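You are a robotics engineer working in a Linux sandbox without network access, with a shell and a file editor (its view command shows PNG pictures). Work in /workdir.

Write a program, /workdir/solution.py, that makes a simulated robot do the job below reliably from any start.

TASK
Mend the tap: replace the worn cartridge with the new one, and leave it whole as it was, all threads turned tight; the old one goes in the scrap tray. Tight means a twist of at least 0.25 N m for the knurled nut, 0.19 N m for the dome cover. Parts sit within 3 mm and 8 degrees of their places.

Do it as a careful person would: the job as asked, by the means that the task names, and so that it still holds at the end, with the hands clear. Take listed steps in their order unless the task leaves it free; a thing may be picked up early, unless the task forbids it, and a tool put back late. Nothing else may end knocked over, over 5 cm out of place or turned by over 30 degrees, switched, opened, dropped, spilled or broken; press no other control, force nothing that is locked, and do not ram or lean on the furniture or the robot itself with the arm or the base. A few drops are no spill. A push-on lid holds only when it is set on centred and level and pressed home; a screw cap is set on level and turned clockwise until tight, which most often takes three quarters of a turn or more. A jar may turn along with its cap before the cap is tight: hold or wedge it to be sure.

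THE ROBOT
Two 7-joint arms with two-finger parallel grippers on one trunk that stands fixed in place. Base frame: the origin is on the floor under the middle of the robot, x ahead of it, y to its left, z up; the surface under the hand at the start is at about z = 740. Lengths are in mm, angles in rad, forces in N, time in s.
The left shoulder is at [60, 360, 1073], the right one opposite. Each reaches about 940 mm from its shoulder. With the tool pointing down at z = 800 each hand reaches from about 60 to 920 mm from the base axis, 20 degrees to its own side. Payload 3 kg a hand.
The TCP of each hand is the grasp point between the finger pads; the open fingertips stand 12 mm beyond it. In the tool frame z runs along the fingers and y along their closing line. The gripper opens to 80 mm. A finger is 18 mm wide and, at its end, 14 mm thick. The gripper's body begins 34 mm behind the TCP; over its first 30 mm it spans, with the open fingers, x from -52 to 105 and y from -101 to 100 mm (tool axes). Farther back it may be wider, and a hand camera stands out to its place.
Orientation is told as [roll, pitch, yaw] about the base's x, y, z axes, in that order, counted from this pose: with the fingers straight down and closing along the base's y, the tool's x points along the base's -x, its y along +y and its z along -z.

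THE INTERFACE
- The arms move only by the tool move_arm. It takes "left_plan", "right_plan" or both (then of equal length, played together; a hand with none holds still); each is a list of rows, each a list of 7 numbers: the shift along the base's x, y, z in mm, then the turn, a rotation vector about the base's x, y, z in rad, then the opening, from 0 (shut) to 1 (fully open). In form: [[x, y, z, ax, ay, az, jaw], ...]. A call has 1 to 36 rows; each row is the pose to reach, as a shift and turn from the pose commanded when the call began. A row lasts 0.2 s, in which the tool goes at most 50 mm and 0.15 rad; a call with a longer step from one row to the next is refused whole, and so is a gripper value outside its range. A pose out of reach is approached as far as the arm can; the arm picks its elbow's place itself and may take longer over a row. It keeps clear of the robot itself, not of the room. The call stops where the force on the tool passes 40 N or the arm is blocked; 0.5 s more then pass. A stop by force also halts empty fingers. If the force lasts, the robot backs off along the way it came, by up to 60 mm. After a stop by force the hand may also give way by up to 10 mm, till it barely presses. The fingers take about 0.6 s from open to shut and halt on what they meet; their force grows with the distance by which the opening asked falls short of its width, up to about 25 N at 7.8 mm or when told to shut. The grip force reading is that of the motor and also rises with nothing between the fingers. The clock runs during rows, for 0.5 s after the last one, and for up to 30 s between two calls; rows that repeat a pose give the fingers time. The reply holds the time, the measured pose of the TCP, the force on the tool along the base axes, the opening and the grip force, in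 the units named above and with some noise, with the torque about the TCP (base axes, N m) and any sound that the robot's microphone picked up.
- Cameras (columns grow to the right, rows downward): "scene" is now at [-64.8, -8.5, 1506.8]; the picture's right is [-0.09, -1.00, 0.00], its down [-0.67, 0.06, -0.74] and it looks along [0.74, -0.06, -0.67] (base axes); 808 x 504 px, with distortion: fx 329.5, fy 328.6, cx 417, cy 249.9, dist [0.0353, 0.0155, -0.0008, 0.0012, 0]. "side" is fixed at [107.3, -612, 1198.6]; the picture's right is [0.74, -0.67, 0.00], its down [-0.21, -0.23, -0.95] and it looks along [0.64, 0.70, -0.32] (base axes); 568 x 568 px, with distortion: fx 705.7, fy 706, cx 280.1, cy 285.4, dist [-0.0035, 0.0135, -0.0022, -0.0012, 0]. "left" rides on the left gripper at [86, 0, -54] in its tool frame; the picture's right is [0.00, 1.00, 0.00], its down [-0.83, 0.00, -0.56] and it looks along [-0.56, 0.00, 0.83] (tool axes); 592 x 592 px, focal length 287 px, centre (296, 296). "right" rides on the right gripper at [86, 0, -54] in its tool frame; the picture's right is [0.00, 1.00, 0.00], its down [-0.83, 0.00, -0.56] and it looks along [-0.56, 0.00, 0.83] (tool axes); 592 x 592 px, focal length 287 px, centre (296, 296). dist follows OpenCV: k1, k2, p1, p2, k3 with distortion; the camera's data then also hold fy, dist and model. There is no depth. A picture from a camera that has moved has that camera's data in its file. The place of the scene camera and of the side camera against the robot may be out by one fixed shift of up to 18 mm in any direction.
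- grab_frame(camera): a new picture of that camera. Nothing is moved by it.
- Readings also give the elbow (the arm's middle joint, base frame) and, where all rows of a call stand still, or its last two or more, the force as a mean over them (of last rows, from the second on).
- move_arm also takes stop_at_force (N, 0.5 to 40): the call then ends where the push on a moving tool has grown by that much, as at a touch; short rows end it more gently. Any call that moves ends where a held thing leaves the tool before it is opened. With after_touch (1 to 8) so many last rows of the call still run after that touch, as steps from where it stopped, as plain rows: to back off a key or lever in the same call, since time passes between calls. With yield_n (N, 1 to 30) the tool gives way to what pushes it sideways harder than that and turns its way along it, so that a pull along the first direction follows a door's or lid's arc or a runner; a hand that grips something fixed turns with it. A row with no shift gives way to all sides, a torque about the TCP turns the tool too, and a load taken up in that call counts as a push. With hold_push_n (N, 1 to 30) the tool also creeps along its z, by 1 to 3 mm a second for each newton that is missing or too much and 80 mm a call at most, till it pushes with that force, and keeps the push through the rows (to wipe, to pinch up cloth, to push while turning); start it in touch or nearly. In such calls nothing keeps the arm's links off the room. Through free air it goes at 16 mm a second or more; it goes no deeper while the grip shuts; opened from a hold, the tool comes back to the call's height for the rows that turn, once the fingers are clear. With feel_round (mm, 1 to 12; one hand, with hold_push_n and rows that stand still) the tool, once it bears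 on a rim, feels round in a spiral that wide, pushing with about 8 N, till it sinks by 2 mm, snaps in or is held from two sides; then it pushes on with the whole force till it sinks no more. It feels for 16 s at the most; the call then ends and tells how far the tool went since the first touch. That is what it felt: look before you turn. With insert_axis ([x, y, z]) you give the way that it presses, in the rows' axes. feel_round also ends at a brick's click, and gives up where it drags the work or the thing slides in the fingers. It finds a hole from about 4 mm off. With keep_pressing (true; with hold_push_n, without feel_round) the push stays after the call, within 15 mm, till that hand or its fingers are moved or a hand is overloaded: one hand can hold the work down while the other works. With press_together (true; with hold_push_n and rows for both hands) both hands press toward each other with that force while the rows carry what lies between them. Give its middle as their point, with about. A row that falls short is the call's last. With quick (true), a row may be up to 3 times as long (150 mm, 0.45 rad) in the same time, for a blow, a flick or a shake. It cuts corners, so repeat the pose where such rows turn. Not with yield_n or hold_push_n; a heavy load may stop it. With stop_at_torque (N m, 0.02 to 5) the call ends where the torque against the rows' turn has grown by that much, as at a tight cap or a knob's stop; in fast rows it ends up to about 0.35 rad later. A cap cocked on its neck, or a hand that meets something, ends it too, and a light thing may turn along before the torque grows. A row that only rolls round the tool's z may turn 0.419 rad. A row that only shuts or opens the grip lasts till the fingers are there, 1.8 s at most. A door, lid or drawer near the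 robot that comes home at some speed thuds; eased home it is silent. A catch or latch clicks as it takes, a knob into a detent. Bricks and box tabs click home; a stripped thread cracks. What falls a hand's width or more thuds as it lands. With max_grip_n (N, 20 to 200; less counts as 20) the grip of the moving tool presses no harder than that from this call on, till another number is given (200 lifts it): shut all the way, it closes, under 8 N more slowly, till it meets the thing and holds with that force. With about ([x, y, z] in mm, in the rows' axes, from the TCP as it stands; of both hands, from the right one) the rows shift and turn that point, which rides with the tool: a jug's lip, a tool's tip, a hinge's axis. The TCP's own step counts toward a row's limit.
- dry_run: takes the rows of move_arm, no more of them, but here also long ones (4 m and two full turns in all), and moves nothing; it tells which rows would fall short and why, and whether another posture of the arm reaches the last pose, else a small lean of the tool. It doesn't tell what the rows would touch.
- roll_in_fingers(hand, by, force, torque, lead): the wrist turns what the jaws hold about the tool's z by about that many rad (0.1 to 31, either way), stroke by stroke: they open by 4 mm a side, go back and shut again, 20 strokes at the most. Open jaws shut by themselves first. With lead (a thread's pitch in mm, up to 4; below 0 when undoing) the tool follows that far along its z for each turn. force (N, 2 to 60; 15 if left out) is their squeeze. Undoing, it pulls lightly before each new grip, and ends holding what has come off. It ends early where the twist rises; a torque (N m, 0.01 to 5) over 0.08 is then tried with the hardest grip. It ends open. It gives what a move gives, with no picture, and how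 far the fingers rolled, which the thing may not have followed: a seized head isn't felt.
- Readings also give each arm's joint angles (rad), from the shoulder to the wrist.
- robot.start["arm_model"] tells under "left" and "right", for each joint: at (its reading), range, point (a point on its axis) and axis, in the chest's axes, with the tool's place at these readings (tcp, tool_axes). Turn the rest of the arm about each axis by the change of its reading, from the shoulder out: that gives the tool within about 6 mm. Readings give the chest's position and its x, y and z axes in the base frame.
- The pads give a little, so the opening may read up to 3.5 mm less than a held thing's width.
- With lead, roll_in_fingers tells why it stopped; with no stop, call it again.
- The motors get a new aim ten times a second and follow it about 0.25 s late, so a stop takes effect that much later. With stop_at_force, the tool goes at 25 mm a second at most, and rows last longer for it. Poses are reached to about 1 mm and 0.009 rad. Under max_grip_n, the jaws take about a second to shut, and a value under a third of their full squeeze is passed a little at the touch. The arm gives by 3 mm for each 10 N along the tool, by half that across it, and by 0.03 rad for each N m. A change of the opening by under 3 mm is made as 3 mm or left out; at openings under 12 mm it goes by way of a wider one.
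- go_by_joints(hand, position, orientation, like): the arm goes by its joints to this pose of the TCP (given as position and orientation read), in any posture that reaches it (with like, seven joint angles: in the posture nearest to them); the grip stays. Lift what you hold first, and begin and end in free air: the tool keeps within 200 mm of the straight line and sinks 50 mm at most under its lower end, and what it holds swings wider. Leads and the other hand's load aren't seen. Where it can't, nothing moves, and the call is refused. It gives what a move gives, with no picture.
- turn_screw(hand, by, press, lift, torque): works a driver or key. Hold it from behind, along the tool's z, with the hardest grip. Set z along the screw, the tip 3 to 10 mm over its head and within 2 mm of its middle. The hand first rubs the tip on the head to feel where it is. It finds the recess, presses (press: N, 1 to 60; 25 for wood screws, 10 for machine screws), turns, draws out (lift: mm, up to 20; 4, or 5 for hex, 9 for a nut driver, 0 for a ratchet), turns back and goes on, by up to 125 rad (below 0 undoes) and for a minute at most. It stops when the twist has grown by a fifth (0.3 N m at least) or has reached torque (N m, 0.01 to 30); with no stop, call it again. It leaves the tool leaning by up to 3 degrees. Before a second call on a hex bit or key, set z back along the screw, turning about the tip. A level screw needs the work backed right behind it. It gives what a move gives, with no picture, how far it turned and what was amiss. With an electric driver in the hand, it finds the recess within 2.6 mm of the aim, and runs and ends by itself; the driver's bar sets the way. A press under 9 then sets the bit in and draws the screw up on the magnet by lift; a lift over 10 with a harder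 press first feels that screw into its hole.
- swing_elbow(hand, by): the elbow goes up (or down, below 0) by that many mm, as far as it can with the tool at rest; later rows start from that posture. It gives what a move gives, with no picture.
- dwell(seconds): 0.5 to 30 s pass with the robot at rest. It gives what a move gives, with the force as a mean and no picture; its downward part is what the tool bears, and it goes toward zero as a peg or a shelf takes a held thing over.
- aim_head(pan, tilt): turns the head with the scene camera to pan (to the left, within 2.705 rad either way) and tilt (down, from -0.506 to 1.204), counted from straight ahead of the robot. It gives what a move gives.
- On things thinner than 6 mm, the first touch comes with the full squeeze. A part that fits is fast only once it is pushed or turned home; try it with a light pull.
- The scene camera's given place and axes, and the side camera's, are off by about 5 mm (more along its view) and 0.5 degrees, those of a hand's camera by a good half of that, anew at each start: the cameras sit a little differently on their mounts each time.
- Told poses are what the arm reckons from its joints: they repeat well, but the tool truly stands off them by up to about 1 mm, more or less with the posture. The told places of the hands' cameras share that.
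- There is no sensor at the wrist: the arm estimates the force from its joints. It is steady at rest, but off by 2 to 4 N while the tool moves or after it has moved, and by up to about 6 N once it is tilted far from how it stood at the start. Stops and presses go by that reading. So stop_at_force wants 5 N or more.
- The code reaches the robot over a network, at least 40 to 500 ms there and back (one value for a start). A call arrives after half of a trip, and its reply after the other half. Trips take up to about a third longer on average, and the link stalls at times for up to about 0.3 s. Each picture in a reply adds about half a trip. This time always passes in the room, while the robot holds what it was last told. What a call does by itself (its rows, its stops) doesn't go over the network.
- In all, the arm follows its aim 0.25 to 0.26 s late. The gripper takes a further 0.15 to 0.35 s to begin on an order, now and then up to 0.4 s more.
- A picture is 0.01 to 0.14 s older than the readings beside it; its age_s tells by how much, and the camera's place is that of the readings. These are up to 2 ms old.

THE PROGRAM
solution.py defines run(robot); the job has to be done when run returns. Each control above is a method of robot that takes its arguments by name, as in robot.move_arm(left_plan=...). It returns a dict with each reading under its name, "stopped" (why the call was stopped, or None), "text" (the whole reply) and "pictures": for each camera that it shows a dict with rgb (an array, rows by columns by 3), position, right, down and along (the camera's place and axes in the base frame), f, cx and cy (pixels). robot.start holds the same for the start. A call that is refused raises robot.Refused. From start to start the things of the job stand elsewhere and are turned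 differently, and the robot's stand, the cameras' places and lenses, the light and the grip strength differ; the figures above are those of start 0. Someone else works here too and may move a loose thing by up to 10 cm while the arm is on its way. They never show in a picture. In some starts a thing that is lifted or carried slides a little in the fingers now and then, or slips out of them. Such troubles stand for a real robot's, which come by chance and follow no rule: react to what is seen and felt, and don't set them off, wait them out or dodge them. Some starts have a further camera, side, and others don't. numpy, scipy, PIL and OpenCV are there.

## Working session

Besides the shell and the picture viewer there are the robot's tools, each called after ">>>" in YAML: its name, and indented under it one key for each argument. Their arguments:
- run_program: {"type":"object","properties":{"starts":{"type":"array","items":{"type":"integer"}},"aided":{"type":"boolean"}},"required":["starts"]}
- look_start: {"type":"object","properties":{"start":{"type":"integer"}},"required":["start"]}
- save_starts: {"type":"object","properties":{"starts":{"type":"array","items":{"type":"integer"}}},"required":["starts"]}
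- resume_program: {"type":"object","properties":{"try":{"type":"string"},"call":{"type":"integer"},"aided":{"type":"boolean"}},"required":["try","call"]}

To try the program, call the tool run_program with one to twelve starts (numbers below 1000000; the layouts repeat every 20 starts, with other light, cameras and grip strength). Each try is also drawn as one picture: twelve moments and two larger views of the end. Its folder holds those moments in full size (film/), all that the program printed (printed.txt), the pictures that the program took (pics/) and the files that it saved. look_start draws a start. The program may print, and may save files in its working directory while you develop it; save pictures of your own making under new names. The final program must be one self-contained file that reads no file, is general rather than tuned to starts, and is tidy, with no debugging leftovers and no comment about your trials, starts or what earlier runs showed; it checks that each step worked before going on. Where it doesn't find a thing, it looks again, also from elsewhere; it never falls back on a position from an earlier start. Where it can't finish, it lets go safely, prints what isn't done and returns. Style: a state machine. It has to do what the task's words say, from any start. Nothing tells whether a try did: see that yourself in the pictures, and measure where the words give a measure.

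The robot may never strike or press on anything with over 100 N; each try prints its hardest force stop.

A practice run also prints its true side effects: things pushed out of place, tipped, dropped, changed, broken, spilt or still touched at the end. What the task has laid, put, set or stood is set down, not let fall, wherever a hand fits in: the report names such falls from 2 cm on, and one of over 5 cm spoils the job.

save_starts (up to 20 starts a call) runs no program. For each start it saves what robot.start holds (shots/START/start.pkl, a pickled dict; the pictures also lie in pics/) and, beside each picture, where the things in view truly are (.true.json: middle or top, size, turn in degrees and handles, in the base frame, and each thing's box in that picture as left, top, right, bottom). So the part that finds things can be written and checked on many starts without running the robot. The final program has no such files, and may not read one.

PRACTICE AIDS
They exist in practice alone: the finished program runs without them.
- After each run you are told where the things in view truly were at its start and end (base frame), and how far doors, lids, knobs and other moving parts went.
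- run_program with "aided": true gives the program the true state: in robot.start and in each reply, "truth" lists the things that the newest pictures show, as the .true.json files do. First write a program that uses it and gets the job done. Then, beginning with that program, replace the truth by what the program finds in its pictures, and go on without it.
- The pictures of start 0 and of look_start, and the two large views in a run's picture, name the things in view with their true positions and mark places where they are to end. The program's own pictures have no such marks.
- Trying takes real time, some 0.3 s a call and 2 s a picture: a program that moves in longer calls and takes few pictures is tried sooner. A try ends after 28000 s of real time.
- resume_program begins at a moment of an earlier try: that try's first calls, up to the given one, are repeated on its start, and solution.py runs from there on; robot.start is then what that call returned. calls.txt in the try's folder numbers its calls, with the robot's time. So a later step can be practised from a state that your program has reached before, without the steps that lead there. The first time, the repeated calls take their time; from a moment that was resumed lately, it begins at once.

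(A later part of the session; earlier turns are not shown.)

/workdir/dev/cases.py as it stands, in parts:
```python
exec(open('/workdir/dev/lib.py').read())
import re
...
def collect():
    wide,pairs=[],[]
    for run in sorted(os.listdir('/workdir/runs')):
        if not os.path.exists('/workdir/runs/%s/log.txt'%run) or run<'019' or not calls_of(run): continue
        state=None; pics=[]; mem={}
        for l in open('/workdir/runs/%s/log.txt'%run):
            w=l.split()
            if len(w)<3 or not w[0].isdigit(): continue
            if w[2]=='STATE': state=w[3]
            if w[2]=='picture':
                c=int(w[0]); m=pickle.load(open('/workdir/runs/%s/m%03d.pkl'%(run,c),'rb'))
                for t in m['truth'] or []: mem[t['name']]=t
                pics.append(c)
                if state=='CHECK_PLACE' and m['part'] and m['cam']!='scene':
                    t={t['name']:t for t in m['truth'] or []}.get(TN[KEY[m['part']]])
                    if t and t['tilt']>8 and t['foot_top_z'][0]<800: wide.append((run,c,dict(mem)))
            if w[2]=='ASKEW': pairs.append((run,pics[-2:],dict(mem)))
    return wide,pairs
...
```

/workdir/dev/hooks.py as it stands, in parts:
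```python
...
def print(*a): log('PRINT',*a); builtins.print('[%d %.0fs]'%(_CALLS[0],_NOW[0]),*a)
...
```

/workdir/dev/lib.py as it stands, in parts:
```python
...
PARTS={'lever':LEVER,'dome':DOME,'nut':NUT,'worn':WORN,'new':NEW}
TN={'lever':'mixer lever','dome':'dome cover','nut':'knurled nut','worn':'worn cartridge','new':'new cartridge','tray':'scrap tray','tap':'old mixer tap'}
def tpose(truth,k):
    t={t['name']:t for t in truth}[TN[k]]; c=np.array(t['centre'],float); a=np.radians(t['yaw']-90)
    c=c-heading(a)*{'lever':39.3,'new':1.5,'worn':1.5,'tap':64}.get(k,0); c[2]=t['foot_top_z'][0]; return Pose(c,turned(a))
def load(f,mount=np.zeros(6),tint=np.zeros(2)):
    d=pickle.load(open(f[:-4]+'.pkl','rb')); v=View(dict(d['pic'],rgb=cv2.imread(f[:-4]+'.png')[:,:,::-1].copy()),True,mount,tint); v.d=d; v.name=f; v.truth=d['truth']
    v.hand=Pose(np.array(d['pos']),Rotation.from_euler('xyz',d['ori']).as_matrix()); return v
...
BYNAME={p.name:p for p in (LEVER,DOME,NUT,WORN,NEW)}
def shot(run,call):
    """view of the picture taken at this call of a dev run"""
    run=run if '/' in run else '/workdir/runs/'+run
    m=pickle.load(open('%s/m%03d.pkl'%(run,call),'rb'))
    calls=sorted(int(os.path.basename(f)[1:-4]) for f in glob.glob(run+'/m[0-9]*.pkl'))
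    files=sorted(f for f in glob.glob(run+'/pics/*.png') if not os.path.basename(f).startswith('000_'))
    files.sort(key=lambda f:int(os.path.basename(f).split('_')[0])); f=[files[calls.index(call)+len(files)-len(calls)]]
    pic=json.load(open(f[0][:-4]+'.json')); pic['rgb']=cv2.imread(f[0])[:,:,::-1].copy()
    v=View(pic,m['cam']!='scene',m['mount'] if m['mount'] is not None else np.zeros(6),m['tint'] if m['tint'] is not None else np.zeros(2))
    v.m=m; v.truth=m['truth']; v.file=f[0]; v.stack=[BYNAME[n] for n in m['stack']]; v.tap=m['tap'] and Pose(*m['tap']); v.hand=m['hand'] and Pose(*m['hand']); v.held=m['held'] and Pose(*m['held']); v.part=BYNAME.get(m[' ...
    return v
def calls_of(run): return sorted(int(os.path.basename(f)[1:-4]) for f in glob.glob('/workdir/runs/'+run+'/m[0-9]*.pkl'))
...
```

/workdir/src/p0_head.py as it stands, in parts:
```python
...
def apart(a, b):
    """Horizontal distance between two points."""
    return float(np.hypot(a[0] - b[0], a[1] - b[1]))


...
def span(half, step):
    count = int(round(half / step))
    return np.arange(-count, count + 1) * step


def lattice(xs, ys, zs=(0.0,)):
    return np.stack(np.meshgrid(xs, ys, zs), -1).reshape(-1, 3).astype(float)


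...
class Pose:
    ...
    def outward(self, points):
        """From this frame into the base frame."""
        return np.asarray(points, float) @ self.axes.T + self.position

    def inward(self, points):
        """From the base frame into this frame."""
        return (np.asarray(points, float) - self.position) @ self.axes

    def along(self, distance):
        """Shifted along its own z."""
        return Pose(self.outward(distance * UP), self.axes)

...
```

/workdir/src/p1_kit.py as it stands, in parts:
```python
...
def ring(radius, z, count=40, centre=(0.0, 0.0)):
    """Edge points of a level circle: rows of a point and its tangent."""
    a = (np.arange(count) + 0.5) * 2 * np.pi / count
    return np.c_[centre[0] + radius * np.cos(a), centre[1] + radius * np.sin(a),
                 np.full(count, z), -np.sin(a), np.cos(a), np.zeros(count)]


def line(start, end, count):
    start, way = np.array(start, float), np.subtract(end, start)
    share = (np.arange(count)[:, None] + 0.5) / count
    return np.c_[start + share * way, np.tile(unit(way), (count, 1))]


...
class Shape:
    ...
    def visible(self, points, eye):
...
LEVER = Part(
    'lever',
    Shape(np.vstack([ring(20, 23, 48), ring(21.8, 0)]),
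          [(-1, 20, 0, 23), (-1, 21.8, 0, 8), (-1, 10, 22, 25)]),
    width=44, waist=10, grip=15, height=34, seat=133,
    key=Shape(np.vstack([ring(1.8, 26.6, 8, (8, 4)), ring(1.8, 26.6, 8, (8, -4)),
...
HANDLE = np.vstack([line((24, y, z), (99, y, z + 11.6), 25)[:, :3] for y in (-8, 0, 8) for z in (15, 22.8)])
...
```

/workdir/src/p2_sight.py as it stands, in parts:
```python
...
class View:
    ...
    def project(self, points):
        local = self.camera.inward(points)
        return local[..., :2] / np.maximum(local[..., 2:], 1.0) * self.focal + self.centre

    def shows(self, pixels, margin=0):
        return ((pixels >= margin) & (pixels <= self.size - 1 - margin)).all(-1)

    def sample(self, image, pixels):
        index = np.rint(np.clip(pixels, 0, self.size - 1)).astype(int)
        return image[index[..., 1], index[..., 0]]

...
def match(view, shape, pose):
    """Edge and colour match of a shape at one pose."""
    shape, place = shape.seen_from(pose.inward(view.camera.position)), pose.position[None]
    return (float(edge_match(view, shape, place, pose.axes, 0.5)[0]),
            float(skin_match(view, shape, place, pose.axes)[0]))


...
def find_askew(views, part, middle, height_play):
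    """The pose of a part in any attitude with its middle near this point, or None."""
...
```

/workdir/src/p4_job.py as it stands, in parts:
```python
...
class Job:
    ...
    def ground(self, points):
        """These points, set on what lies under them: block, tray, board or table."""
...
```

View /workdir/v/m1.png

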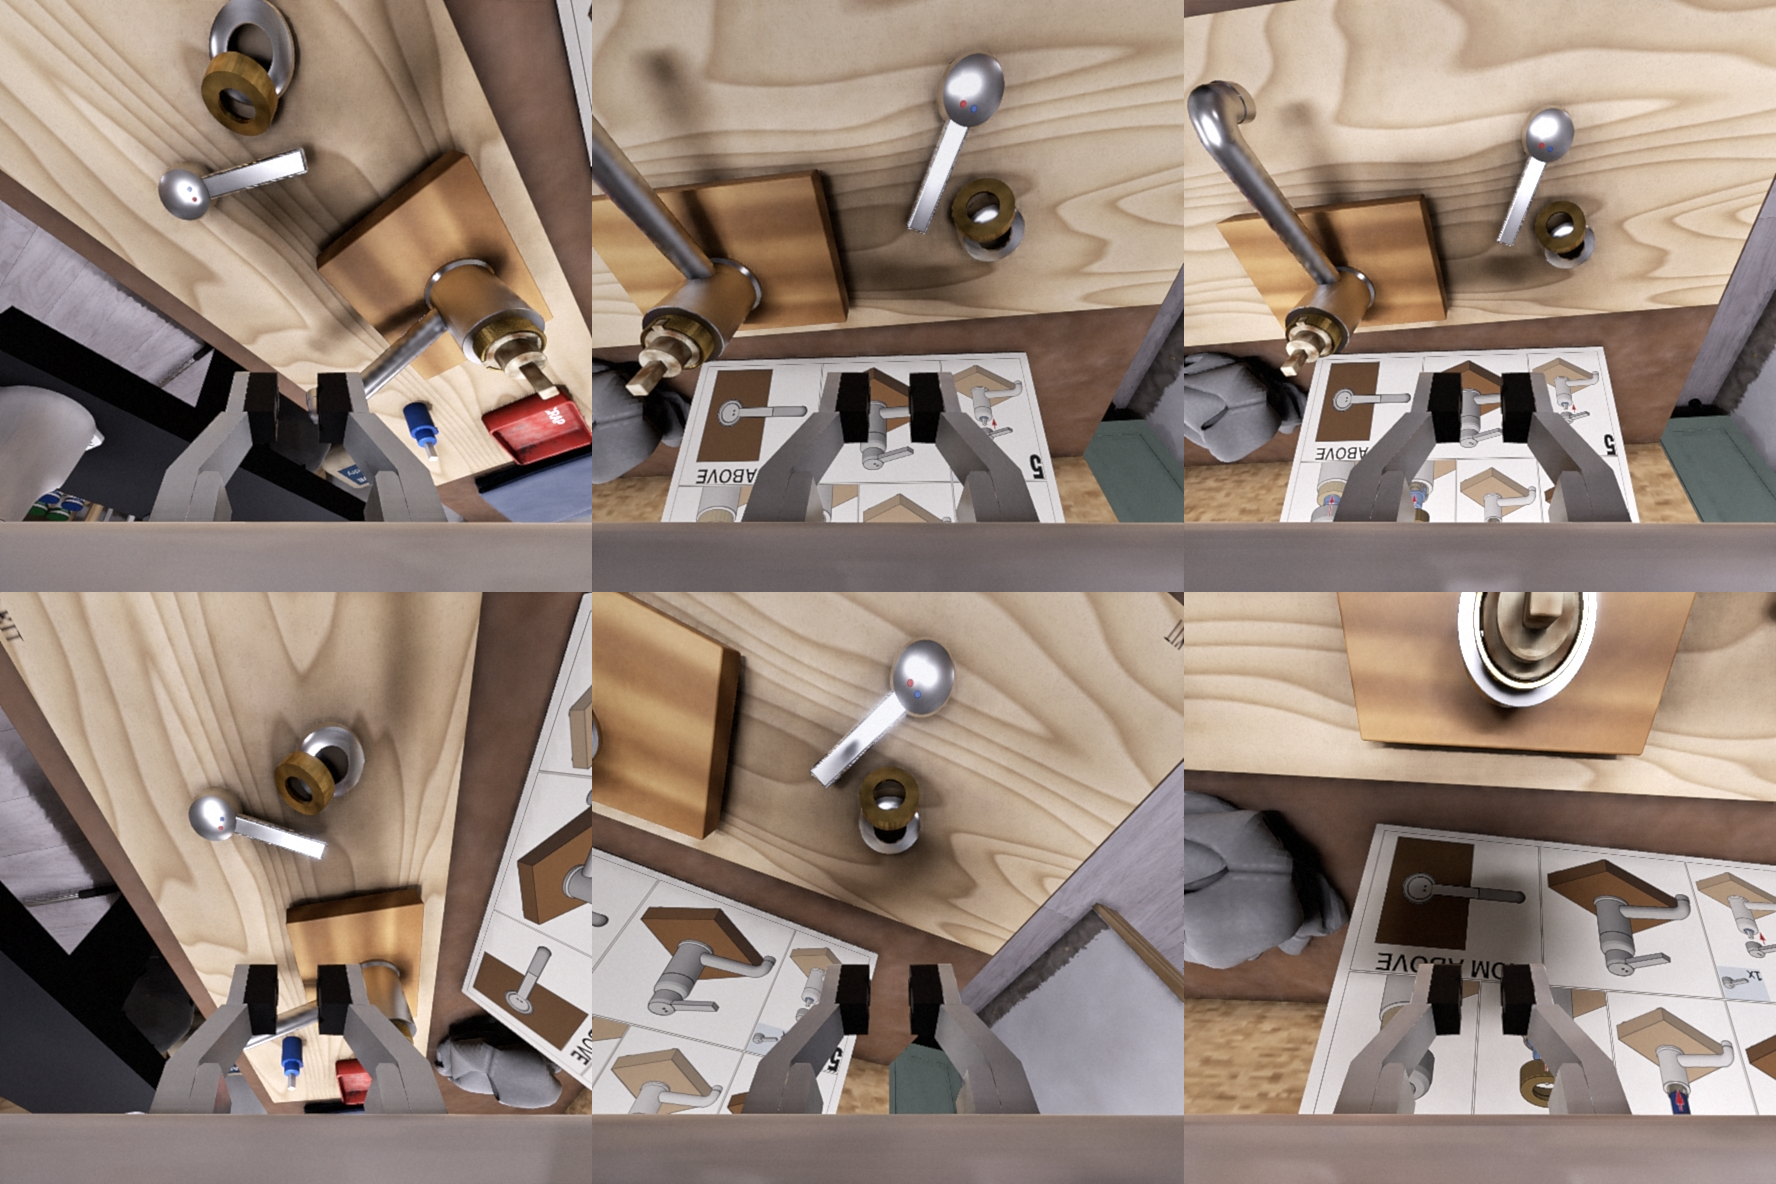

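```bash
cd /workdir; mkdir -p dev/ask; cat > dev/ask_collect.py <<'E'
exec(open('/workdir/dev/lib.py').read())
import re as _re
cv2.setNumThreads(1)
cases=[]
for lg in sorted(glob.glob('/workdir/runs/0*/log.txt')):
    run=lg.split('/')[-2]; pics=[]
    for l in open(lg):
        m=_re.match(r'\s*(\d+)\s+[\d.]+\s+picture',l)
        if m: pics.append(int(m.group(1)))
        m=_re.match(r'\s*(\d+)\s+[\d.]+ ASKEW (-?[\d.]+)(?: ([\d.]+))? ([a-z ]+) tilt (\d+) mid \[([^\]]*)\] \| truth (\[[^\]]*\]) (\S+)',l)
        if m and len(pics)>=2:
            mid=np.array(m.group(6).split(),float); tr=np.array(eval(m.group(7)))
            cases.append(dict(run=run,calls=pics[-2:],q=float(m.group(2)),part=m.group(4),tilt=int(m.group(5)),mid=mid,truth=tr,ttilt=float(m.group(8))))
print(len(cases))
keep=[]
for c in cases:
    d=np.linalg.norm(c['mid']-c['truth']); c['near']=d<(55 if c['part']=='lever' else 25)
    if not c['near'] and c['q']<(0.4 if 'cartr' not in c['part'] else 0.25): continue
    if sum(k['run']==c['run'] and k['part']==c['part'] and np.linalg.norm(k['mid']-c['mid'])<12 for k in keep)>=2: continue
    keep.append(c)
print(len(keep),Counter((c['part'],bool(c['near'])) for c in keep))
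pickle.dump(keep,open('/workdir/dev/ask/cases.pkl','wb'))
E
python dev/ask_collect.py; cat > dev/ask_fit.py <<'E'
exec(open('/workdir/dev/lib.py').read())
cv2.setNumThreads(1)
cases=pickle.load(open('/workdir/dev/ask/cases.pkl','rb')); k=int(sys.argv[1]); out={}
for i,c in enumerate(cases):
    if i%2!=k: continue
    try:
        vs=[shot(c['run'],n) for n in c['calls']]; part=BYNAME[c['part']]
        p=find_askew(vs,replace(part,likeness=-9),c['mid'],6); out[i]=(p.position,p.axes)
    except Exception as e: print(i,c['run'],repr(e)[:80])
    pickle.dump(out,open('/workdir/dev/ask/fit%d.pkl'%k,'wb'))
E
export OMP_NUM_THREADS=1 OPENBLAS_NUM_THREADS=1; (timeout 570 python dev/ask_fit.py 0 & timeout 570 python dev/ask_fit.py 1; wait); python -c "
import pickle;print([len(pickle.load(open('dev/ask/fit%d.pkl'%k,'rb'))) for k in (0,1)])"
```

```text
782
361 Counter({('worn cartridge', False): 149, ('lever', False): 68, ('dome cover', False): 42, ('lever', True): 33, ('worn cartridge', True): 18, ('knurled nut', True): 17, ('new cartridge', True): 15, ('dome cover', True): 11, ('knurled nut', False): 5, ('new cartridge', False): 3})
1 027_start12 IndexError('list index out of range')
3 027_start14 IndexError('list index out of range')
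5 027_start16 IndexError('list index out of range')
7 027_start17 IndexError('list index out of range')
9 027_start17 IndexError('list index out of range')
11 027_start17 IndexError('list index out of range')
13 027_start17 IndexError('list index out of range')
15 027_start17 IndexError('list index out of range')
17 027_start17 IndexError('list index out of range')
19 027_start17 IndexError('list index out of range')
21 027_start17 IndexError('list index out of range')
23 027_start17 IndexError('list index out of range')
25 027_start17 IndexError('list index out of range')
27 027_start17 IndexError('list index out of range')
29 027_start17 IndexError('list index out of range')
31 027_start17 IndexError('list index out of range')
33 027_start17 IndexError('list index out of range')
35 027_start17 IndexError('list index out of range')
37 027_start17 IndexError('list index out of range')
39 027_start17 IndexError('list index out of range')
41 027_start17 IndexError('list index out of range')
43 027_start17 IndexError('list index out of range')
45 027_start17 IndexError('list index out of range')
47 027_start17 IndexError('list index out of range')
49 027_start17 IndexError('list index out of range')
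51 027_start17 IndexError('list index out of range')
53 027_start17 IndexError('list index out of range')
55 027_start17 IndexError('list index out of range')
57 027_start17 IndexError('list index out of range')
59 027_start17 IndexError('list index out of range')
61 027_start17 IndexError('list index out of range')
63 027_start17 IndexError('list index out of range')
65 027_start17 IndexError('list index out of range')
67 027_start17 IndexError('list index out of range')
69 027_start17 IndexError('list index out of range')
71 027_start18 IndexError('list index out of range')
73 027_start18 IndexError('list index out of range')
75 027_start18 IndexError('list index out of range')
77 027_start18 IndexError('list index out of range')
79 027_start18 IndexError('list index out of range')
81 027_start18 IndexError('list index out of range')
83 027_start2 IndexError('list index out of range')
85 027_start2 IndexError('list index out of range')
87 027_start2 IndexError('list index out of range')
89 027_start2 IndexError('list index out of range')
91 027_start2 IndexError('list index out of range')
93 027_start2 IndexError('list index out of range')
95 027_start2 IndexError('list index out of range')
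97 027_start2 IndexError('list index out of range')
99 027_start2 IndexError('list index out of range')
101 027_start2 IndexError('list index out of range')
103 027_start2 IndexError('list index out of range')
105 027_start6 IndexError('list index out of range')
107 027_start7 IndexError('list index out of range')
109 027_start7 IndexError('list index out of range')
111 027_start8 IndexError('list index out of range')
113 027_start8 IndexError('list index out of range')
115 027_start8 IndexError('list index out of range')
117 027_start8 IndexError('list index out of range')
119 027_start8 IndexError('list index out of range')
121 027_start8 IndexError('list index out of range')
123 027_start8 IndexError('list index out of range')
125 027_start8 IndexError('list index out of range')
127 027_start9 IndexError('list index out of range')
129 027_start9 IndexError('list index out of range')
131 028_start0 IndexError('list index out of range')
133 028_start1 IndexError('list index out of range')
135 028_start1 IndexError('list index out of range')
137 028_start11 IndexError('list index out of range')
139 028_start13 IndexError('list index out of range')
141 028_start13 IndexError('list index out of range')
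143 028_start15 IndexError('list index out of range')
145 028_start18 IndexError('list index out of range')
147 028_start18 IndexError('list index out of range')
149 028_start18 IndexError('list index out of range')
151 028_start18 IndexError('list index out of range')
153 028_start18 IndexError('list index out of range')
155 028_start18 IndexError('list index out of range')
157 028_start18 IndexError('list index out of range')
159 028_start18 IndexError('list index out of range')
161 028_start18 IndexError('list index out of range')
163 028_start18 IndexError('list index out of range')
165 028_start18 IndexError('list index out of range')
167 028_start18 IndexError('list index out of range')
169 028_start18 IndexError('list index out of range')
171 028_start18 IndexError('list index out of range')
173 028_start18 IndexError('list index out of range')
175 028_start18 IndexError('list index out of range')
177 028_start18 IndexError('list index out of range')
179 028_start18 IndexError('list index out of range')
181 028_start18 IndexError('list index out of range')
183 028_start18 IndexError('list index out of range')
185 028_start18 IndexError('list index out of range')
187 028_start18 IndexError('list index out of range')
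189 028_start18 IndexError('list index out of range')
191 028_start18 IndexError('list index out of range')
193 028_start18 IndexError('list index out of range')
195 028_start18 IndexError('list index out of range')
197 028_start18 IndexError('list index out of range')
199 028_start18 IndexError('list index out of range')
201 028_start18 IndexError('list index out of range')
203 028_start18 IndexError('list index out of range')
205 028_start18 IndexError('list index out of range')
207 028_start18 IndexError('list index out of range')
209 028_start18 IndexError('list index out of range')
211 028_start18 IndexError('list index out of range')
213 028_start18 IndexError('list index out of range')
215 028_start18 IndexError('list index out of range')
217 028_start18 IndexError('list index out of range')
219 028_start18 IndexError('list index out of range')
221 028_start18 IndexError('list index out of range')
223 028_start18 IndexError('list index out of range')
225 028_start19 IndexError('list index out of range')
227 028_start3 IndexError('list index out of range')
229 028_start3 IndexError('list index out of range')
231 028_start3 IndexError('list index out of range')
233 028_start5 IndexError('list index out of range')
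235 028_start6 IndexError('list index out of range')
237 028_start8 IndexError('list index out of range')
239 029_start13 IndexError('list index out of range')
241 030_start8 IndexError('list index out of range')
0 027_start12 IndexError('list index out of range')
2 027_start12 IndexError('list index out of range')
4 027_start14 IndexError('list index out of range')
6 027_start17 IndexError('list index out of range')
8 027_start17 IndexError('list index out of range')
10 027_start17 IndexError('list index out of range')
12 027_start17 IndexError('list index out of range')
14 027_start17 IndexError('list index out of range')
16 027_start17 IndexError('list index out of range')
18 027_start17 IndexError('list index out of range')
20 027_start17 IndexError('list index out of range')
22 027_start17 IndexError('list index out of range')
24 027_start17 IndexError('list index out of range')
26 027_start17 IndexError('list index out of range')
28 027_start17 IndexError('list index out of range')
30 027_start17 IndexError('list index out of range')
32 027_start17 IndexError('list index out of range')
34 027_start17 IndexError('list index out of range')
36 027_start17 IndexError('list index out of range')
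38 027_start17 IndexError('list index out of range')
40 027_start17 IndexError('list index out of range')
42 027_start17 IndexError('list index out of range')
44 027_start17 IndexError('list index out of range')
46 027_start17 IndexError('list index out of range')
48 027_start17 IndexError('list index out of range')
50 027_start17 IndexError('list index out of range')
52 027_start17 IndexError('list index out of range')
54 027_start17 IndexError('list index out of range')
56 027_start17 IndexError('list index out of range')
58 027_start17 IndexError('list index out of range')
60 027_start17 IndexError('list index out of range')
62 027_start17 IndexError('list index out of range')
64 027_start17 IndexError('list index out of range')
66 027_start17 IndexError('list index out of range')
68 027_start17 IndexError('list index out of range')
70 027_start17 IndexError('list index out of range')
72 027_start18 IndexError('list index out of range')
74 027_start18 IndexError('list index out of range')
76 027_start18 IndexError('list index out of range')
78 027_start18 IndexError('list index out of range')
80 027_start18 IndexError('list index out of range')
82 027_start2 IndexError('list index out of range')
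84 027_start2 IndexError('list index out of range')
86 027_start2 IndexError('list index out of range')
88 027_start2 IndexError('list index out of range')
90 027_start2 IndexError('list index out of range')
92 027_start2 IndexError('list index out of range')
94 027_start2 IndexError('list index out of range')
96 027_start2 IndexError('list index out of range')
98 027_start2 IndexError('list index out of range')
100 027_start2 IndexError('list index out of range')
102 027_start2 IndexError('list index out of range')
104 027_start6 IndexError('list index out of range')
106 027_start7 IndexError('list index out of range')
108 027_start7 IndexError('list index out of range')
110 027_start8 IndexError('list index out of range')
112 027_start8 IndexError('list index out of range')
114 027_start8 IndexError('list index out of range')
116 027_start8 IndexError('list index out of range')
118 027_start8 IndexError('list index out of range')
120 027_start8 IndexError('list index out of range')
122 027_start8 IndexError('list index out of range')
124 027_start8 IndexError('list index out of range')
126 027_start8 IndexError('list index out of range')
128 027_start9 IndexError('list index out of range')
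130 027_start9 IndexError('list index out of range')
132 028_start0 IndexError('list index out of range')
134 028_start1 IndexError('list index out of range')
136 028_start11 IndexError('list index out of range')
138 028_start13 IndexError('list index out of range')
140 028_start13 IndexError('list index out of range')
142 028_start13 IndexError('list index out of range')
144 028_start17 IndexError('list index out of range')
146 028_start18 IndexError('list index out of range')
148 028_start18 IndexError('list index out of range')
150 028_start18 IndexError('list index out of range')
152 028_start18 IndexError('list index out of range')
154 028_start18 IndexError('list index out of range')
156 028_start18 IndexError('list index out of range')
158 028_start18 IndexError('list index out of range')
160 028_start18 IndexError('list index out of range')
162 028_start18 IndexError('list index out of range')
164 028_start18 IndexError('list index out of range')
166 028_start18 IndexError('list index out of range')
168 028_start18 IndexError('list index out of range')
170 028_start18 IndexError('list index out of range')
172 028_start18 IndexError('list index out of range')
174 028_start18 IndexError('list index out of range')
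176 028_start18 IndexError('list index out of range')
178 028_start18 IndexError('list index out of range')
180 028_start18 IndexError('list index out of range')
182 028_start18 IndexError('list index out of range')
184 028_start18 IndexError('list index out of range')
186 028_start18 IndexError('list index out of range')
188 028_start18 IndexError('list index out of range')
190 028_start18 IndexError('list index out of range')
192 028_start18 IndexError('list index out of range')
194 028_start18 IndexError('list index out of range')
196 028_start18 IndexError('list index out of range')
198 028_start18 IndexError('list index out of range')
200 028_start18 IndexError('list index out of range')
202 028_start18 IndexError('list index out of range')
204 028_start18 IndexError('list index out of range')
206 028_start18 IndexError('list index out of range')
208 028_start18 IndexError('list index out of range')
210 028_start18 IndexError('list index out of range')
212 028_start18 IndexError('list index out of range')
214 028_start18 IndexError('list index out of range')
216 028_start18 IndexError('list index out of range')
218 028_start18 IndexError('list index out of range')
220 028_start18 IndexError('list index out of range')
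222 028_start18 IndexError('list index out of range')
224 028_start18 IndexError('list index out of range')
226 028_start19 IndexError('list index out of range')
228 028_start3 IndexError('list index out of range')
230 028_start3 IndexError('list index out of range')
232 028_start5 IndexError('list index out of range')
234 028_start5 IndexError('list index out of range')
236 028_start8 IndexError('list index out of range')
238 028_start8 IndexError('list index out of range')
240 030_start8 IndexError('list index out of range')
[60, 59]
```

```bash
cd /workdir; df -h . | tail -1; du -sh runs; cat > dev/ask_lib.py <<'E'
exec(open('/workdir/dev/lib.py').read())
CASES=pickle.load(open('/workdir/dev/ask/cases.pkl','rb')); FITS={}
for k in (0,1): FITS.update(pickle.load(open('/workdir/dev/ask/fit%d.pkl'%k,'rb')))
def whole(part): return part.all_round+part.key if part.key else part.all_round
def items():
    for i in sorted(FITS):
        c=CASES[i]; vs=[shot(c['run'],n) for n in c['calls']]; part=BYNAME[c['part']]; p=Pose(*FITS[i])
        pts=p.outward(np.vstack([part.whole.cloud]+([HANDLE] if part is LEVER else [])))
        err=np.linalg.norm((pts.max(0)+pts.min(0))/2-c['truth'])
        yield i,c,vs,part,p,err
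def surface(part):
    return np.vstack([ring(o,z,16)[:,:3] for _,o,f,t in part.shape.solids[:1] for z in (f+.3*(t-f),f+.7*(t-f))])
E
cat > /tmp/a.py <<'E'
exec(open('/workdir/dev/ask_lib.py').read())
from types import SimpleNamespace as NS
ims=[]
for i,c,vs,part,p,err in items():
    sh=whole(part); m=[match(v,sh,p) for v in vs]
    j=NS(tap=vs[0].tap,tray=None,board=vs[0].tap.position[2]); pts=p.outward(part.whole.cloud)
    g=Job.ground(j,pts); h=(pts-g)[:,2]
    print(i,c['run'],part.name[:5],'T' if err<9 else 'F','err %.0f'%err,'q',np.round([x[0] for x in m],2),'c %.2f'%np.mean([x[1] for x in m]),'tilt %.0f'%np.degrees(p.tilt),'low %.0f'%h.min(),'tapxyz',np.round(vs[0].tap.inward(p.along(part.middle).position)),'base %.0f'%apart(*[v.camera.position for v in vs]))
E
python /tmp/a.py | sort -k3,4 -s | cut -c1-150
```

```text
/dev/vda        252G  6.1G   76G   8% /
4.3G	runs
257 041_start13 dome  T err 2 q [0.85 0.83] c 1.00 tilt 11 low 74 tapxyz [ -3.  -1. 126.] base 118
265 041_start16 dome  T err 2 q [0.9  0.93] c 1.00 tilt 0 low 2 tapxyz [ -7. -99.  50.] base 111
300 041_start2 dome  T err 2 q [0.92 0.91] c 1.00 tilt 0 low 0 tapxyz [  -0. -141.   16.] base 116
328 049_start13 dome  T err 2 q [0.89 0.88] c 1.00 tilt 1 low 0 tapxyz [  41. -180.   16.] base 119
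329 049_start5 dome  T err 2 q [0.88 0.9 ] c 1.00 tilt 1 low -0 tapxyz [  63. -179.   16.] base 117
261 041_start16 knurl F err 110 q [0.39 0.45] c 1.00 tilt 13 low 82 tapxyz [  2.   1. 128.] base 111
262 041_start16 knurl F err 54 q [0.53 0.37] c 1.00 tilt 95 low 19 tapxyz [-7. 33. 75.] base 43
314 041_start7 knurl F err 31 q [0.43 0.46] c 1.00 tilt 106 low -24 tapxyz [  45. -113.   29.] base 116
321 041_start7 knurl F err 97 q [0.43 0.45] c 1.00 tilt 129 low 56 tapxyz [ -6.  -5. 109.] base 115
243 041_start10 knurl T err 1 q [0.95 0.93] c 1.00 tilt 3 low -1 tapxyz [  40. -279.   10.] base 123
245 041_start12 knurl T err 2 q [0.96 0.91] c 1.00 tilt 6 low -2 tapxyz [  36. -259.   10.] base 113
263 041_start16 knurl T err 2 q [0.68 0.75] c 1.00 tilt 166 low -4 tapxyz [-5. 72. 39.] base 42
264 041_start16 knurl T err 2 q [0.86 0.73] c 1.00 tilt 178 low 0 tapxyz [ 100. -259.    6.] base 110
315 041_start7 knurl T err 1 q [0.83 0.78] c 1.00 tilt 178 low -1 tapxyz [  43. -132.    4.] base 115
316 041_start7 knurl T err 1 q [0.82 0.83] c 1.00 tilt 178 low -2 tapxyz [  41. -132.    4.] base 114
317 041_start7 knurl T err 1 q [0.8  0.78] c 1.00 tilt 178 low -2 tapxyz [  67. -144.    4.] base 115
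318 041_start7 knurl T err 1 q [0.85 0.78] c 1.00 tilt 178 low -2 tapxyz [  56. -142.    4.] base 115
322 041_start7 knurl T err 2 q [0.9  0.95] c 1.00 tilt 2 low 1 tapxyz [-5. 63. 43.] base 44
323 041_start8 knurl T err 1 q [0.96 0.94] c 1.00 tilt 1 low -0 tapxyz [   1. -281.    9.] base 109
266 041_start19 lever F err 142 q [0.43 0.5 ] c 1.00 tilt 89 low 25 tapxyz [-142.    2.   35.] base 59
268 041_start19 lever F err 15 q [0.61 0.58] c 1.00 tilt 91 low 4 tapxyz [-80. 132.  25.] base 26
269 041_start19 lever F err 139 q [0.56 0.44] c 1.00 tilt 105 low -16 tapxyz [-30.  24.  38.] base 46
270 041_start19 lever F err 116 q [0.3  0.49] c 1.00 tilt 93 low -12 tapxyz [-41.  86.  41.] base 79
271 041_start19 lever F err 120 q [0.37 0.42] c 1.00 tilt 87 low -73 tapxyz [-32. 193.   0.] base 117
272 041_start19 lever F err 280 q [0.52 0.45] c 1.00 tilt 82 low -77 tapxyz [ -21. -121.   21.] base 119
273 041_start19 lever F err 274 q [0.44 0.45] c 1.00 tilt 72 low -90 tapxyz [  29. -120.   -1.] base 120
274 041_start19 lever F err 66 q [0.48 0.44] c 1.00 tilt 82 low -71 tapxyz [-106.  104.    7.] base 27
275 041_start19 lever F err 146 q [0.51 0.31] c 1.00 tilt 105 low -8 tapxyz [-31.  26.  46.] base 46
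276 041_start19 lever F err 123 q [0.45 0.36] c 1.00 tilt 77 low -20 tapxyz [-41.  79.  36.] base 81
277 041_start19 lever F err 284 q [0.42 0.49] c 1.00 tilt 85 low -40 tapxyz [ -20. -119.   21.] base 119
278 041_start19 lever F err 191 q [0.46 0.4 ] c 1.00 tilt 76 low -21 tapxyz [-64. 295.  15.] base 116
279 041_start19 lever F err 56 q [0.36 0.26] c 1.00 tilt 107 low -8 tapxyz [-139.  155.    2.] base 115
280 041_start19 lever F err 148 q [0.51 0.55] c 1.00 tilt 104 low -106 tapxyz [-26.  25.  27.] base 46
281 041_start19 lever F err 125 q [0.31 0.34] c 1.00 tilt 125 low -8 tapxyz [ 24. 129.  14.] base 117
282 041_start19 lever F err 279 q [0.34 0.42] c 1.00 tilt 76 low -81 tapxyz [ -16. -115.    6.] base 119
283 041_start19 lever F err 276 q [0.26 0.58] c 1.00 tilt 77 low -92 tapxyz [  -8. -120.   23.] base 119
284 041_start19 lever F err 269 q [0.39 0.43] c 1.00 tilt 86 low -4 tapxyz [ 53. -86.  59.] base 119
285 041_start19 lever F err 102 q [0.5  0.49] c 1.00 tilt 100 low 10 tapxyz [-150.   26.   20.] base 10
286 041_start19 lever F err 75 q [0.7 0.7] c 1.00 tilt 82 low -11 tapxyz [-86. 130.  13.] base 17
287 041_start19 lever F err 191 q [0.48 0.33] c 1.00 tilt 76 low -11 tapxyz [-64. 295.  17.] base 116
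288 041_start19 lever F err 155 q [0.36 0.42] c 1.00 tilt 82 low -86 tapxyz [-32.  18.  32.] base 27
289 041_start19 lever F err 133 q [0.41 0.48] c 1.00 tilt 77 low -102 tapxyz [ 29. 120.  -5.] base 117
290 041_start19 lever F err 191 q [0.51 0.45] c 1.00 tilt 105 low -21 tapxyz [ 65. 133.  11.] base 64
291 041_start19 lever F err 266 q [0.4  0.59] c 1.00 tilt 93 low -79 tapxyz [-212. -108.    0.] base 29
292 041_start19 lever F err 39 q [0.62 0.6 ] c 1.00 tilt 81 low -19 tapxyz [-105.  142.   -8.] base 26
293 041_start19 lever F err 148 q [0.44 0.39] c 1.00 tilt 86 low -50 tapxyz [-20. 195.  17.] base 119
294 041_start19 lever F err 102 q [0.45 0.42] c 1.00 tilt 100 low 17 tapxyz [-148.   28.   26.] base 9
295 041_start19 lever F err 289 q [0.26 0.51] c 1.00 tilt 68 low -50 tapxyz [  29. -110.   -0.] base 120
296 041_start19 lever F err 150 q [0.48 0.38] c 1.00 tilt 70 low -24 tapxyz [-26.  25.  32.] base 46
297 041_start19 lever F err 276 q [0.29 0.51] c 1.00 tilt 72 low -75 tapxyz [ -18. -111.    1.] base 118
298 041_start19 lever F err 101 q [0.49 0.48] c 1.00 tilt 100 low 6 tapxyz [-152.   24.   15.] base 9
299 041_start19 lever F err 104 q [0.49 0.48] c 1.00 tilt 98 low -21 tapxyz [-160.   18.  -12.] base 9
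302 041_start3 lever F err 9 q [0.48 0.45] c 1.00 tilt 178 low 92 tapxyz [ -0.  -1. 145.] base 111
303 041_start3 lever F err 254 q [0.45 0.42] c 1.00 tilt 19 low -6 tapxyz [-164.   10.    0.] base 12
304 041_start3 lever F err 202 q [0.36 0.48] c 1.00 tilt 79 low -96 tapxyz [ -23. -120.   16.] base 111
305 041_start3 lever F err 330 q [0.3  0.52] c 1.00 tilt 63 low -22 tapxyz [ 68. 266.  28.] base 111
307 041_start3 lever F err 175 q [0.32 0.49] c 1.00 tilt 72 low -44 tapxyz [ -20. -117.   25.] base 111
308 041_start3 lever F err 232 q [0.47 0.31] c 1.00 tilt 89 low -36 tapxyz [-135.  -17.   12.] base 109
309 041_start3 lever F err 209 q [0.49 0.52] c 1.00 tilt 78 low -118 tapxyz [ 30. 117.   1.] base 43
310 041_start3 lever F err 199 q [0.4  0.51] c 1.00 tilt 72 low -62 tapxyz [  28. -120.   -2.] base 111
330 049_start5 lever F err 777 q [0.41 0.45] c 1.00 tilt 65 low -46 tapxyz [  30. -118.   -0.] base 118
331 049_start5 lever F err 771 q [0.25 0.53] c 1.00 tilt 79 low -87 tapxyz [ -10. -121.   22.] base 117
332 049_start5 lever F err 727 q [0.26 0.6 ] c 1.00 tilt 77 low -25 tapxyz [ -18. -426.   13.] base 117
333 049_start5 lever F err 985 q [0.45 0.45] c 1.00 tilt 78 low -23 tapxyz [ 48. 280.   6.] base 115
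334 049_start5 lever F err 820 q [0.53 0.43] c 1.00 tilt 97 low -60 tapxyz [-137.  -29.   25.] base 48
335 049_start5 lever F err 791 q [0.4  0.42] c 1.00 tilt 83 low -132 tapxyz [107.   1.  -4.] base 116
336 049_start5 lever F err 1060 q [0.37 0.52] c 1.00 tilt 88 low -90 tapxyz [-12. 419.   5.] base 116
337 049_start5 lever F err 1061 q [0.42 0.63] c 1.00 tilt 95 low -94 tapxyz [-12. 419.   5.] base 116
338 049_start5 lever F err 812 q [0.47 0.56] c 1.00 tilt 101 low -27 tapxyz [ 67. -91.  43.] base 17
339 049_start5 lever F err 782 q [0.35 0.44] c 1.00 tilt 103 low -14 tapxyz [ 168. -425.    8.] base 117
340 049_start5 lever F err 800 q [0.38 0.49] c 1.00 tilt 91 low -28 tapxyz [ 65. -85.  36.] base 117
341 049_start5 lever F err 972 q [0.5  0.37] c 1.00 tilt 76 low -19 tapxyz [-16. 253.   5.] base 116
342 049_start5 lever F err 1061 q [0.47 0.58] c 1.00 tilt 86 low -21 tapxyz [-29. 421.   2.] base 116
343 049_start5 lever F err 812 q [0.47 0.58] c 1.00 tilt 101 low -26 tapxyz [ 68. -91.  46.] base 16
344 049_start5 lever F err 867 q [0.51 0.57] c 1.00 tilt 98 low -16 tapxyz [-152.   -4.   -6.] base 8
345 049_start5 lever F err 1026 q [0.53 0.48] c 1.00 tilt 84 low -18 tapxyz [ 49. 294.   5.] base 114
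346 049_start5 lever F err 1070 q [0.35 0.68] c 1.00 tilt 97 low -92 tapxyz [-13. 422.   9.] base 116
347 049_start5 lever F err 756 q [0.49 0.49] c 1.00 tilt 77 low -106 tapxyz [  71. -123.   15.] base 9
348 049_start5 lever F err 782 q [0.37 0.48] c 1.00 tilt 103 low -14 tapxyz [ 169. -425.    8.] base 117
349 049_start5 lever F err 868 q [0.51 0.54] c 1.00 tilt 98 low -15 tapxyz [-152.   -4.   -6.] base 9
350 049_start5 lever F err 772 q [0.55 0.3 ] c 1.00 tilt 78 low -49 tapxyz [  55. -131.   38.] base 117
351 049_start5 lever F err 822 q [0.56 0.4 ] c 1.00 tilt 97 low -58 tapxyz [-137.  -29.   23.] base 47
352 049_start5 lever F err 1016 q [0.45 0.42] c 1.00 tilt 78 low -22 tapxyz [ 49. 279.   1.] base 116
353 049_start5 lever F err 792 q [0.53 0.53] c 1.00 tilt 77 low -31 tapxyz [ 29. -79.  40.] base 8
354 049_start5 lever F err 754 q [0.43 0.36] c 1.00 tilt 118 low -116 tapxyz [ -12. -119.   10.] base 117
355 049_start5 lever F err 710 q [0.41 0.46] c 1.00 tilt 103 low -92 tapxyz [ 168. -425.    8.] base 117
356 049_start5 lever F err 752 q [0.55 0.53] c 1.00 tilt 80 low -104 tapxyz [  29. -117.   -1.] base 117
357 049_start5 lever F err 769 q [0.51 0.29] c 1.00 tilt 78 low -75 tapxyz [  68. -113.   10.] base 118
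358 049_start5 lever F err 943 q [0.39 0.53] c 1.00 tilt 92 low -75 tapxyz [-18. 248.  -2.] base 114
359 049_start5 lever F err 980 q [0.39 0.31] c 1.00 tilt 60 low -46 tapxyz [-18. 286.   4.] base 116
360 049_start5 lever F err 1060 q [0.44 0.52] c 1.00 tilt 87 low -85 tapxyz [-24. 420.   6.] base 115
242 041_start10 lever T err 4 q [0.54 0.86] c 1.00 tilt 51 low 64 tapxyz [ 11.   2. 153.] base 123
244 041_start12 lever T err 1 q [0.79 0.63] c 1.00 tilt 1 low 102 tapxyz [ -1.  -0. 147.] base 112
256 041_start13 lever T err 3 q [0.78 0.72] c 1.00 tilt 1 low -1 tapxyz [ 125. -181.   12.] base 119
260 041_start14 lever T err 1 q [0.74 0.63] c 1.00 tilt 9 low 103 tapxyz [  0.  -1. 151.] base 123
267 041_start19 lever T err 3 q [0.71 0.65] c 1.00 tilt 83 low -9 tapxyz [-86. 129.  14.] base 9
306 041_start3 lever T err 2 q [0.72 0.71] c 1.00 tilt 8 low 102 tapxyz [  0.   0. 150.] base 112
311 041_start3 lever T err 1 q [0.73 0.7 ] c 1.00 tilt 8 low 102 tapxyz [  1.  -0. 150.] base 111
313 041_start7 lever T err 3 q [0.79 0.77] c 1.00 tilt 1 low -1 tapxyz [ 102. -192.   12.] base 116
324 041_start9 lever T err 5 q [0.66 0.87] c 1.00 tilt 49 low 71 tapxyz [ 13.   0. 154.] base 120
251 041_start12 new c F err 116 q [0.22 0.36] c 0.00 tilt 95 low 19 tapxyz [ 66. -24.  72.] base 113
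252 041_start12 new c T err 3 q [0.81 0.78] c 0.79 tilt 89 low -4 tapxyz [  42. -123.   16.] base 112
253 041_start12 new c T err 3 q [0.81 0.74] c 0.70 tilt 89 low -4 tapxyz [  76. -135.   16.] base 112
254 041_start12 new c T err 3 q [0.79 0.73] c 0.64 tilt 88 low -3 tapxyz [  93. -144.   17.] base 112
255 041_start12 new c T err 6 q [0.76 0.78] c 0.73 tilt 89 low -3 tapxyz [ 143. -321.   17.] base 114
301 041_start2 new c T err 1 q [0.78 0.78] c 0.64 tilt 0 low -1 tapxyz [132. 203.  27.] base 115
312 041_start3 new c T err 1 q [0.76 0.74] c 0.56 tilt 1 low 0 tapxyz [-10. 164.  28.] base 25
320 041_start7 new c T err 2 q [0.78 0.8 ] c 0.81 tilt 0 low -2 tapxyz [138. 189.  26.] base 115
246 041_start12 worn  F err 235 q [0.5  0.28] c 0.91 tilt 29 low 51 tapxyz [ -1.  -1. 116.] base 113
247 041_start12 worn  F err 212 q [0.31 0.31] c 0.92 tilt 10 low 15 tapxyz [-2. 11. 77.] base 113
249 041_start12 worn  F err 36 q [0.3  0.23] c 0.31 tilt 84 low -7 tapxyz [ 68. 209.  13.] base 113
325 042_start13 worn  F err 48 q [0.16 0.41] c 0.20 tilt 85 low -13 tapxyz [ 98. 268.   7.] base 133
248 041_start12 worn  T err 0 q [0.8  0.77] c 0.84 tilt 92 low 1 tapxyz [ 27. 204.  22.] base 43
250 041_start12 worn  T err 1 q [0.7  0.75] c 0.84 tilt 88 low 3 tapxyz [ 27. 206.  22.] base 113
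258 041_start13 worn  T err 8 q [0.64 0.56] c 0.95 tilt 64 low 2 tapxyz [ 59. 233.  30.] base 123
259 041_start13 worn  T err 6 q [0.47 0.58] c 0.85 tilt 63 low 3 tapxyz [ 61. 232.  31.] base 110
319 041_start7 worn  T err 2 q [0.73 0.71] c 0.90 tilt 0 low 3 tapxyz [ 23. 329.  31.] base 115
326 042_start13 worn  T err 8 q [0.68 0.57] c 0.94 tilt 64 low 2 tapxyz [ 59. 233.  30.] base 122
327 042_start13 worn  T err 6 q [0.65 0.64] c 0.94 tilt 64 low 3 tapxyz [ 61. 231.  30.] base 110
```

```bash
cd /workdir; cat > /tmp/a.py <<'E'
exec(open('/workdir/dev/lib.py').read())
import random; random.seed(1)
runs=[r.split('/')[-2] for r in glob.glob('/workdir/runs/0[3-5]*/log.txt') if len(glob.glob(r[:-7]+'pics/*.png'))>20]
print(len(runs)); D={k:[] for k in ('nut','dome','lever','board','block','table')}
for run in sorted(runs):
    calls=calls_of(run); random.shuffle(calls); got=Counter()
    for n in calls:
        m=pickle.load(open('/workdir/runs/%s/m%03d.pkl'%(run,n),'rb'))
        if not m['truth'] or m['cam']=='scene' or m['tint'] is None or not m['tint'].any() or m['tap'] is None: continue
        T={t['name']:t for t in m['truth']}; want=[k for k in ('nut','dome','lever') if TN[k] in T and T[TN[k]].get('tilt',9)<2 and T[TN[k]]['foot_top_z'][0]<756 and T[TN[k]]['foot_top_z'][0]>745 and got[k]<3 and apart(T[TN[k]]['centre'],m['hand'][0])<110 and m['hand'][0][2]>930]
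        if not want: continue
        try: v=shot(run,n)
        except Exception: continue
        def samp(pts):
            px=v.project(pts); px=px[v.shows(px)]
            return np.c_[v.sample(v.tint,px),v.sample(v.log,px).mean(1),v.sample(v.spots,px)]
        for k in want:
            p=tpose(m['truth'],k); part=PARTS[k]
            pts={'nut':np.vstack([ring(18,14,12),ring(24.2,7,12)]),'dome':np.vstack([ring(20,24,12),ring(27.5,10,12)]),'lever':np.vstack([ring(11,25,8),ring(21,11,12),line((30,0,23.5),(95,0,33.8),8)])}[k]
            pts=pts[part.shape.visible(pts,p.inward(v.camera.position))][:,:3]
            D[k].append((run,samp(p.outward(pts)))); got[k]+=1
        D['board'].append((run,samp(v.tap.outward(lattice(np.arange(100,200,30),(-260,-200,-150,150,200,260))))))
        D['block'].append((run,samp(v.tap.outward(lattice((-35,15,65),(-80,80),(32,))))))
        D['table'].append((run,samp(v.tap.outward(lattice((-110,),span(300,60),(-12,))))))
pickle.dump(D,open('/tmp/col.pkl','wb'))
im=np.full((800,1200,3),255,np.uint8)
for k,c in dict(board=(200,200,120),block=(255,140,0),table=(120,0,120),lever=(0,0,255),dome=(0,180,255),nut=(0,140,0)).items():
    a=np.vstack([x for _,x in D[k]]); print(k,len(D[k]),len(a),np.round(np.percentile(a,[5,25,50,75,95],axis=0).T,2).tolist())
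    for u,w in a[np.random.permutation(len(a))[:1500],:2]: cv2.circle(im,(int(500+u*600),int(520-w*400)),1,c,-1)
cv2.line(im,(500,0),(500,800),(0,0,0));cv2.line(im,(0,520),(1200,520),(0,0,0))
cv2.imwrite('/workdir/v/m1.png',im[:,:,::-1])
E
python /tmp/a.py
```

```text
25
board 136 2135 [[-0.08, -0.02, 0.02, 0.06, 0.13], [-0.15, -0.04, 0.02, 0.06, 0.13], [3.89, 4.78, 5.06, 5.27, 5.51], [0.31, 0.54, 0.89, 2.16, 10.11]]
block 136 565 [[0.0, 0.1, 0.15, 0.21, 0.28], [-0.08, 0.13, 0.21, 0.27, 0.39], [3.94, 4.61, 4.85, 5.04, 5.23], [0.36, 0.55, 1.01, 2.08, 7.6]]
table 136 974 [[-0.02, 0.13, 0.16, 0.19, 0.23], [-0.09, 0.03, 0.06, 0.09, 0.15], [3.68, 4.2, 4.44, 4.62, 4.86], [0.71, 1.11, 1.56, 2.8, 11.39]]
lever 63 1529 [[-0.11, -0.08, -0.05, 0.04, 0.15], [-0.21, -0.16, -0.12, -0.02, 0.15], [4.21, 4.52, 4.78, 5.38, 5.57], [0.28, 1.4, 2.57, 5.04, 11.85]]
dome 68 1027 [[-0.09, -0.06, -0.03, 0.04, 0.13], [-0.17, -0.14, -0.11, -0.02, 0.16], [4.15, 4.46, 4.65, 4.92, 5.54], [1.28, 2.27, 3.47, 5.8, 10.49]]
nut 56 707 [[-0.12, -0.09, -0.05, 0.03, 0.22], [-0.14, -0.08, 0.08, 0.27, 0.52], [3.98, 5.18, 5.43, 5.54, 5.57], [0.58, 1.06, 1.81, 3.45, 6.43]]
```

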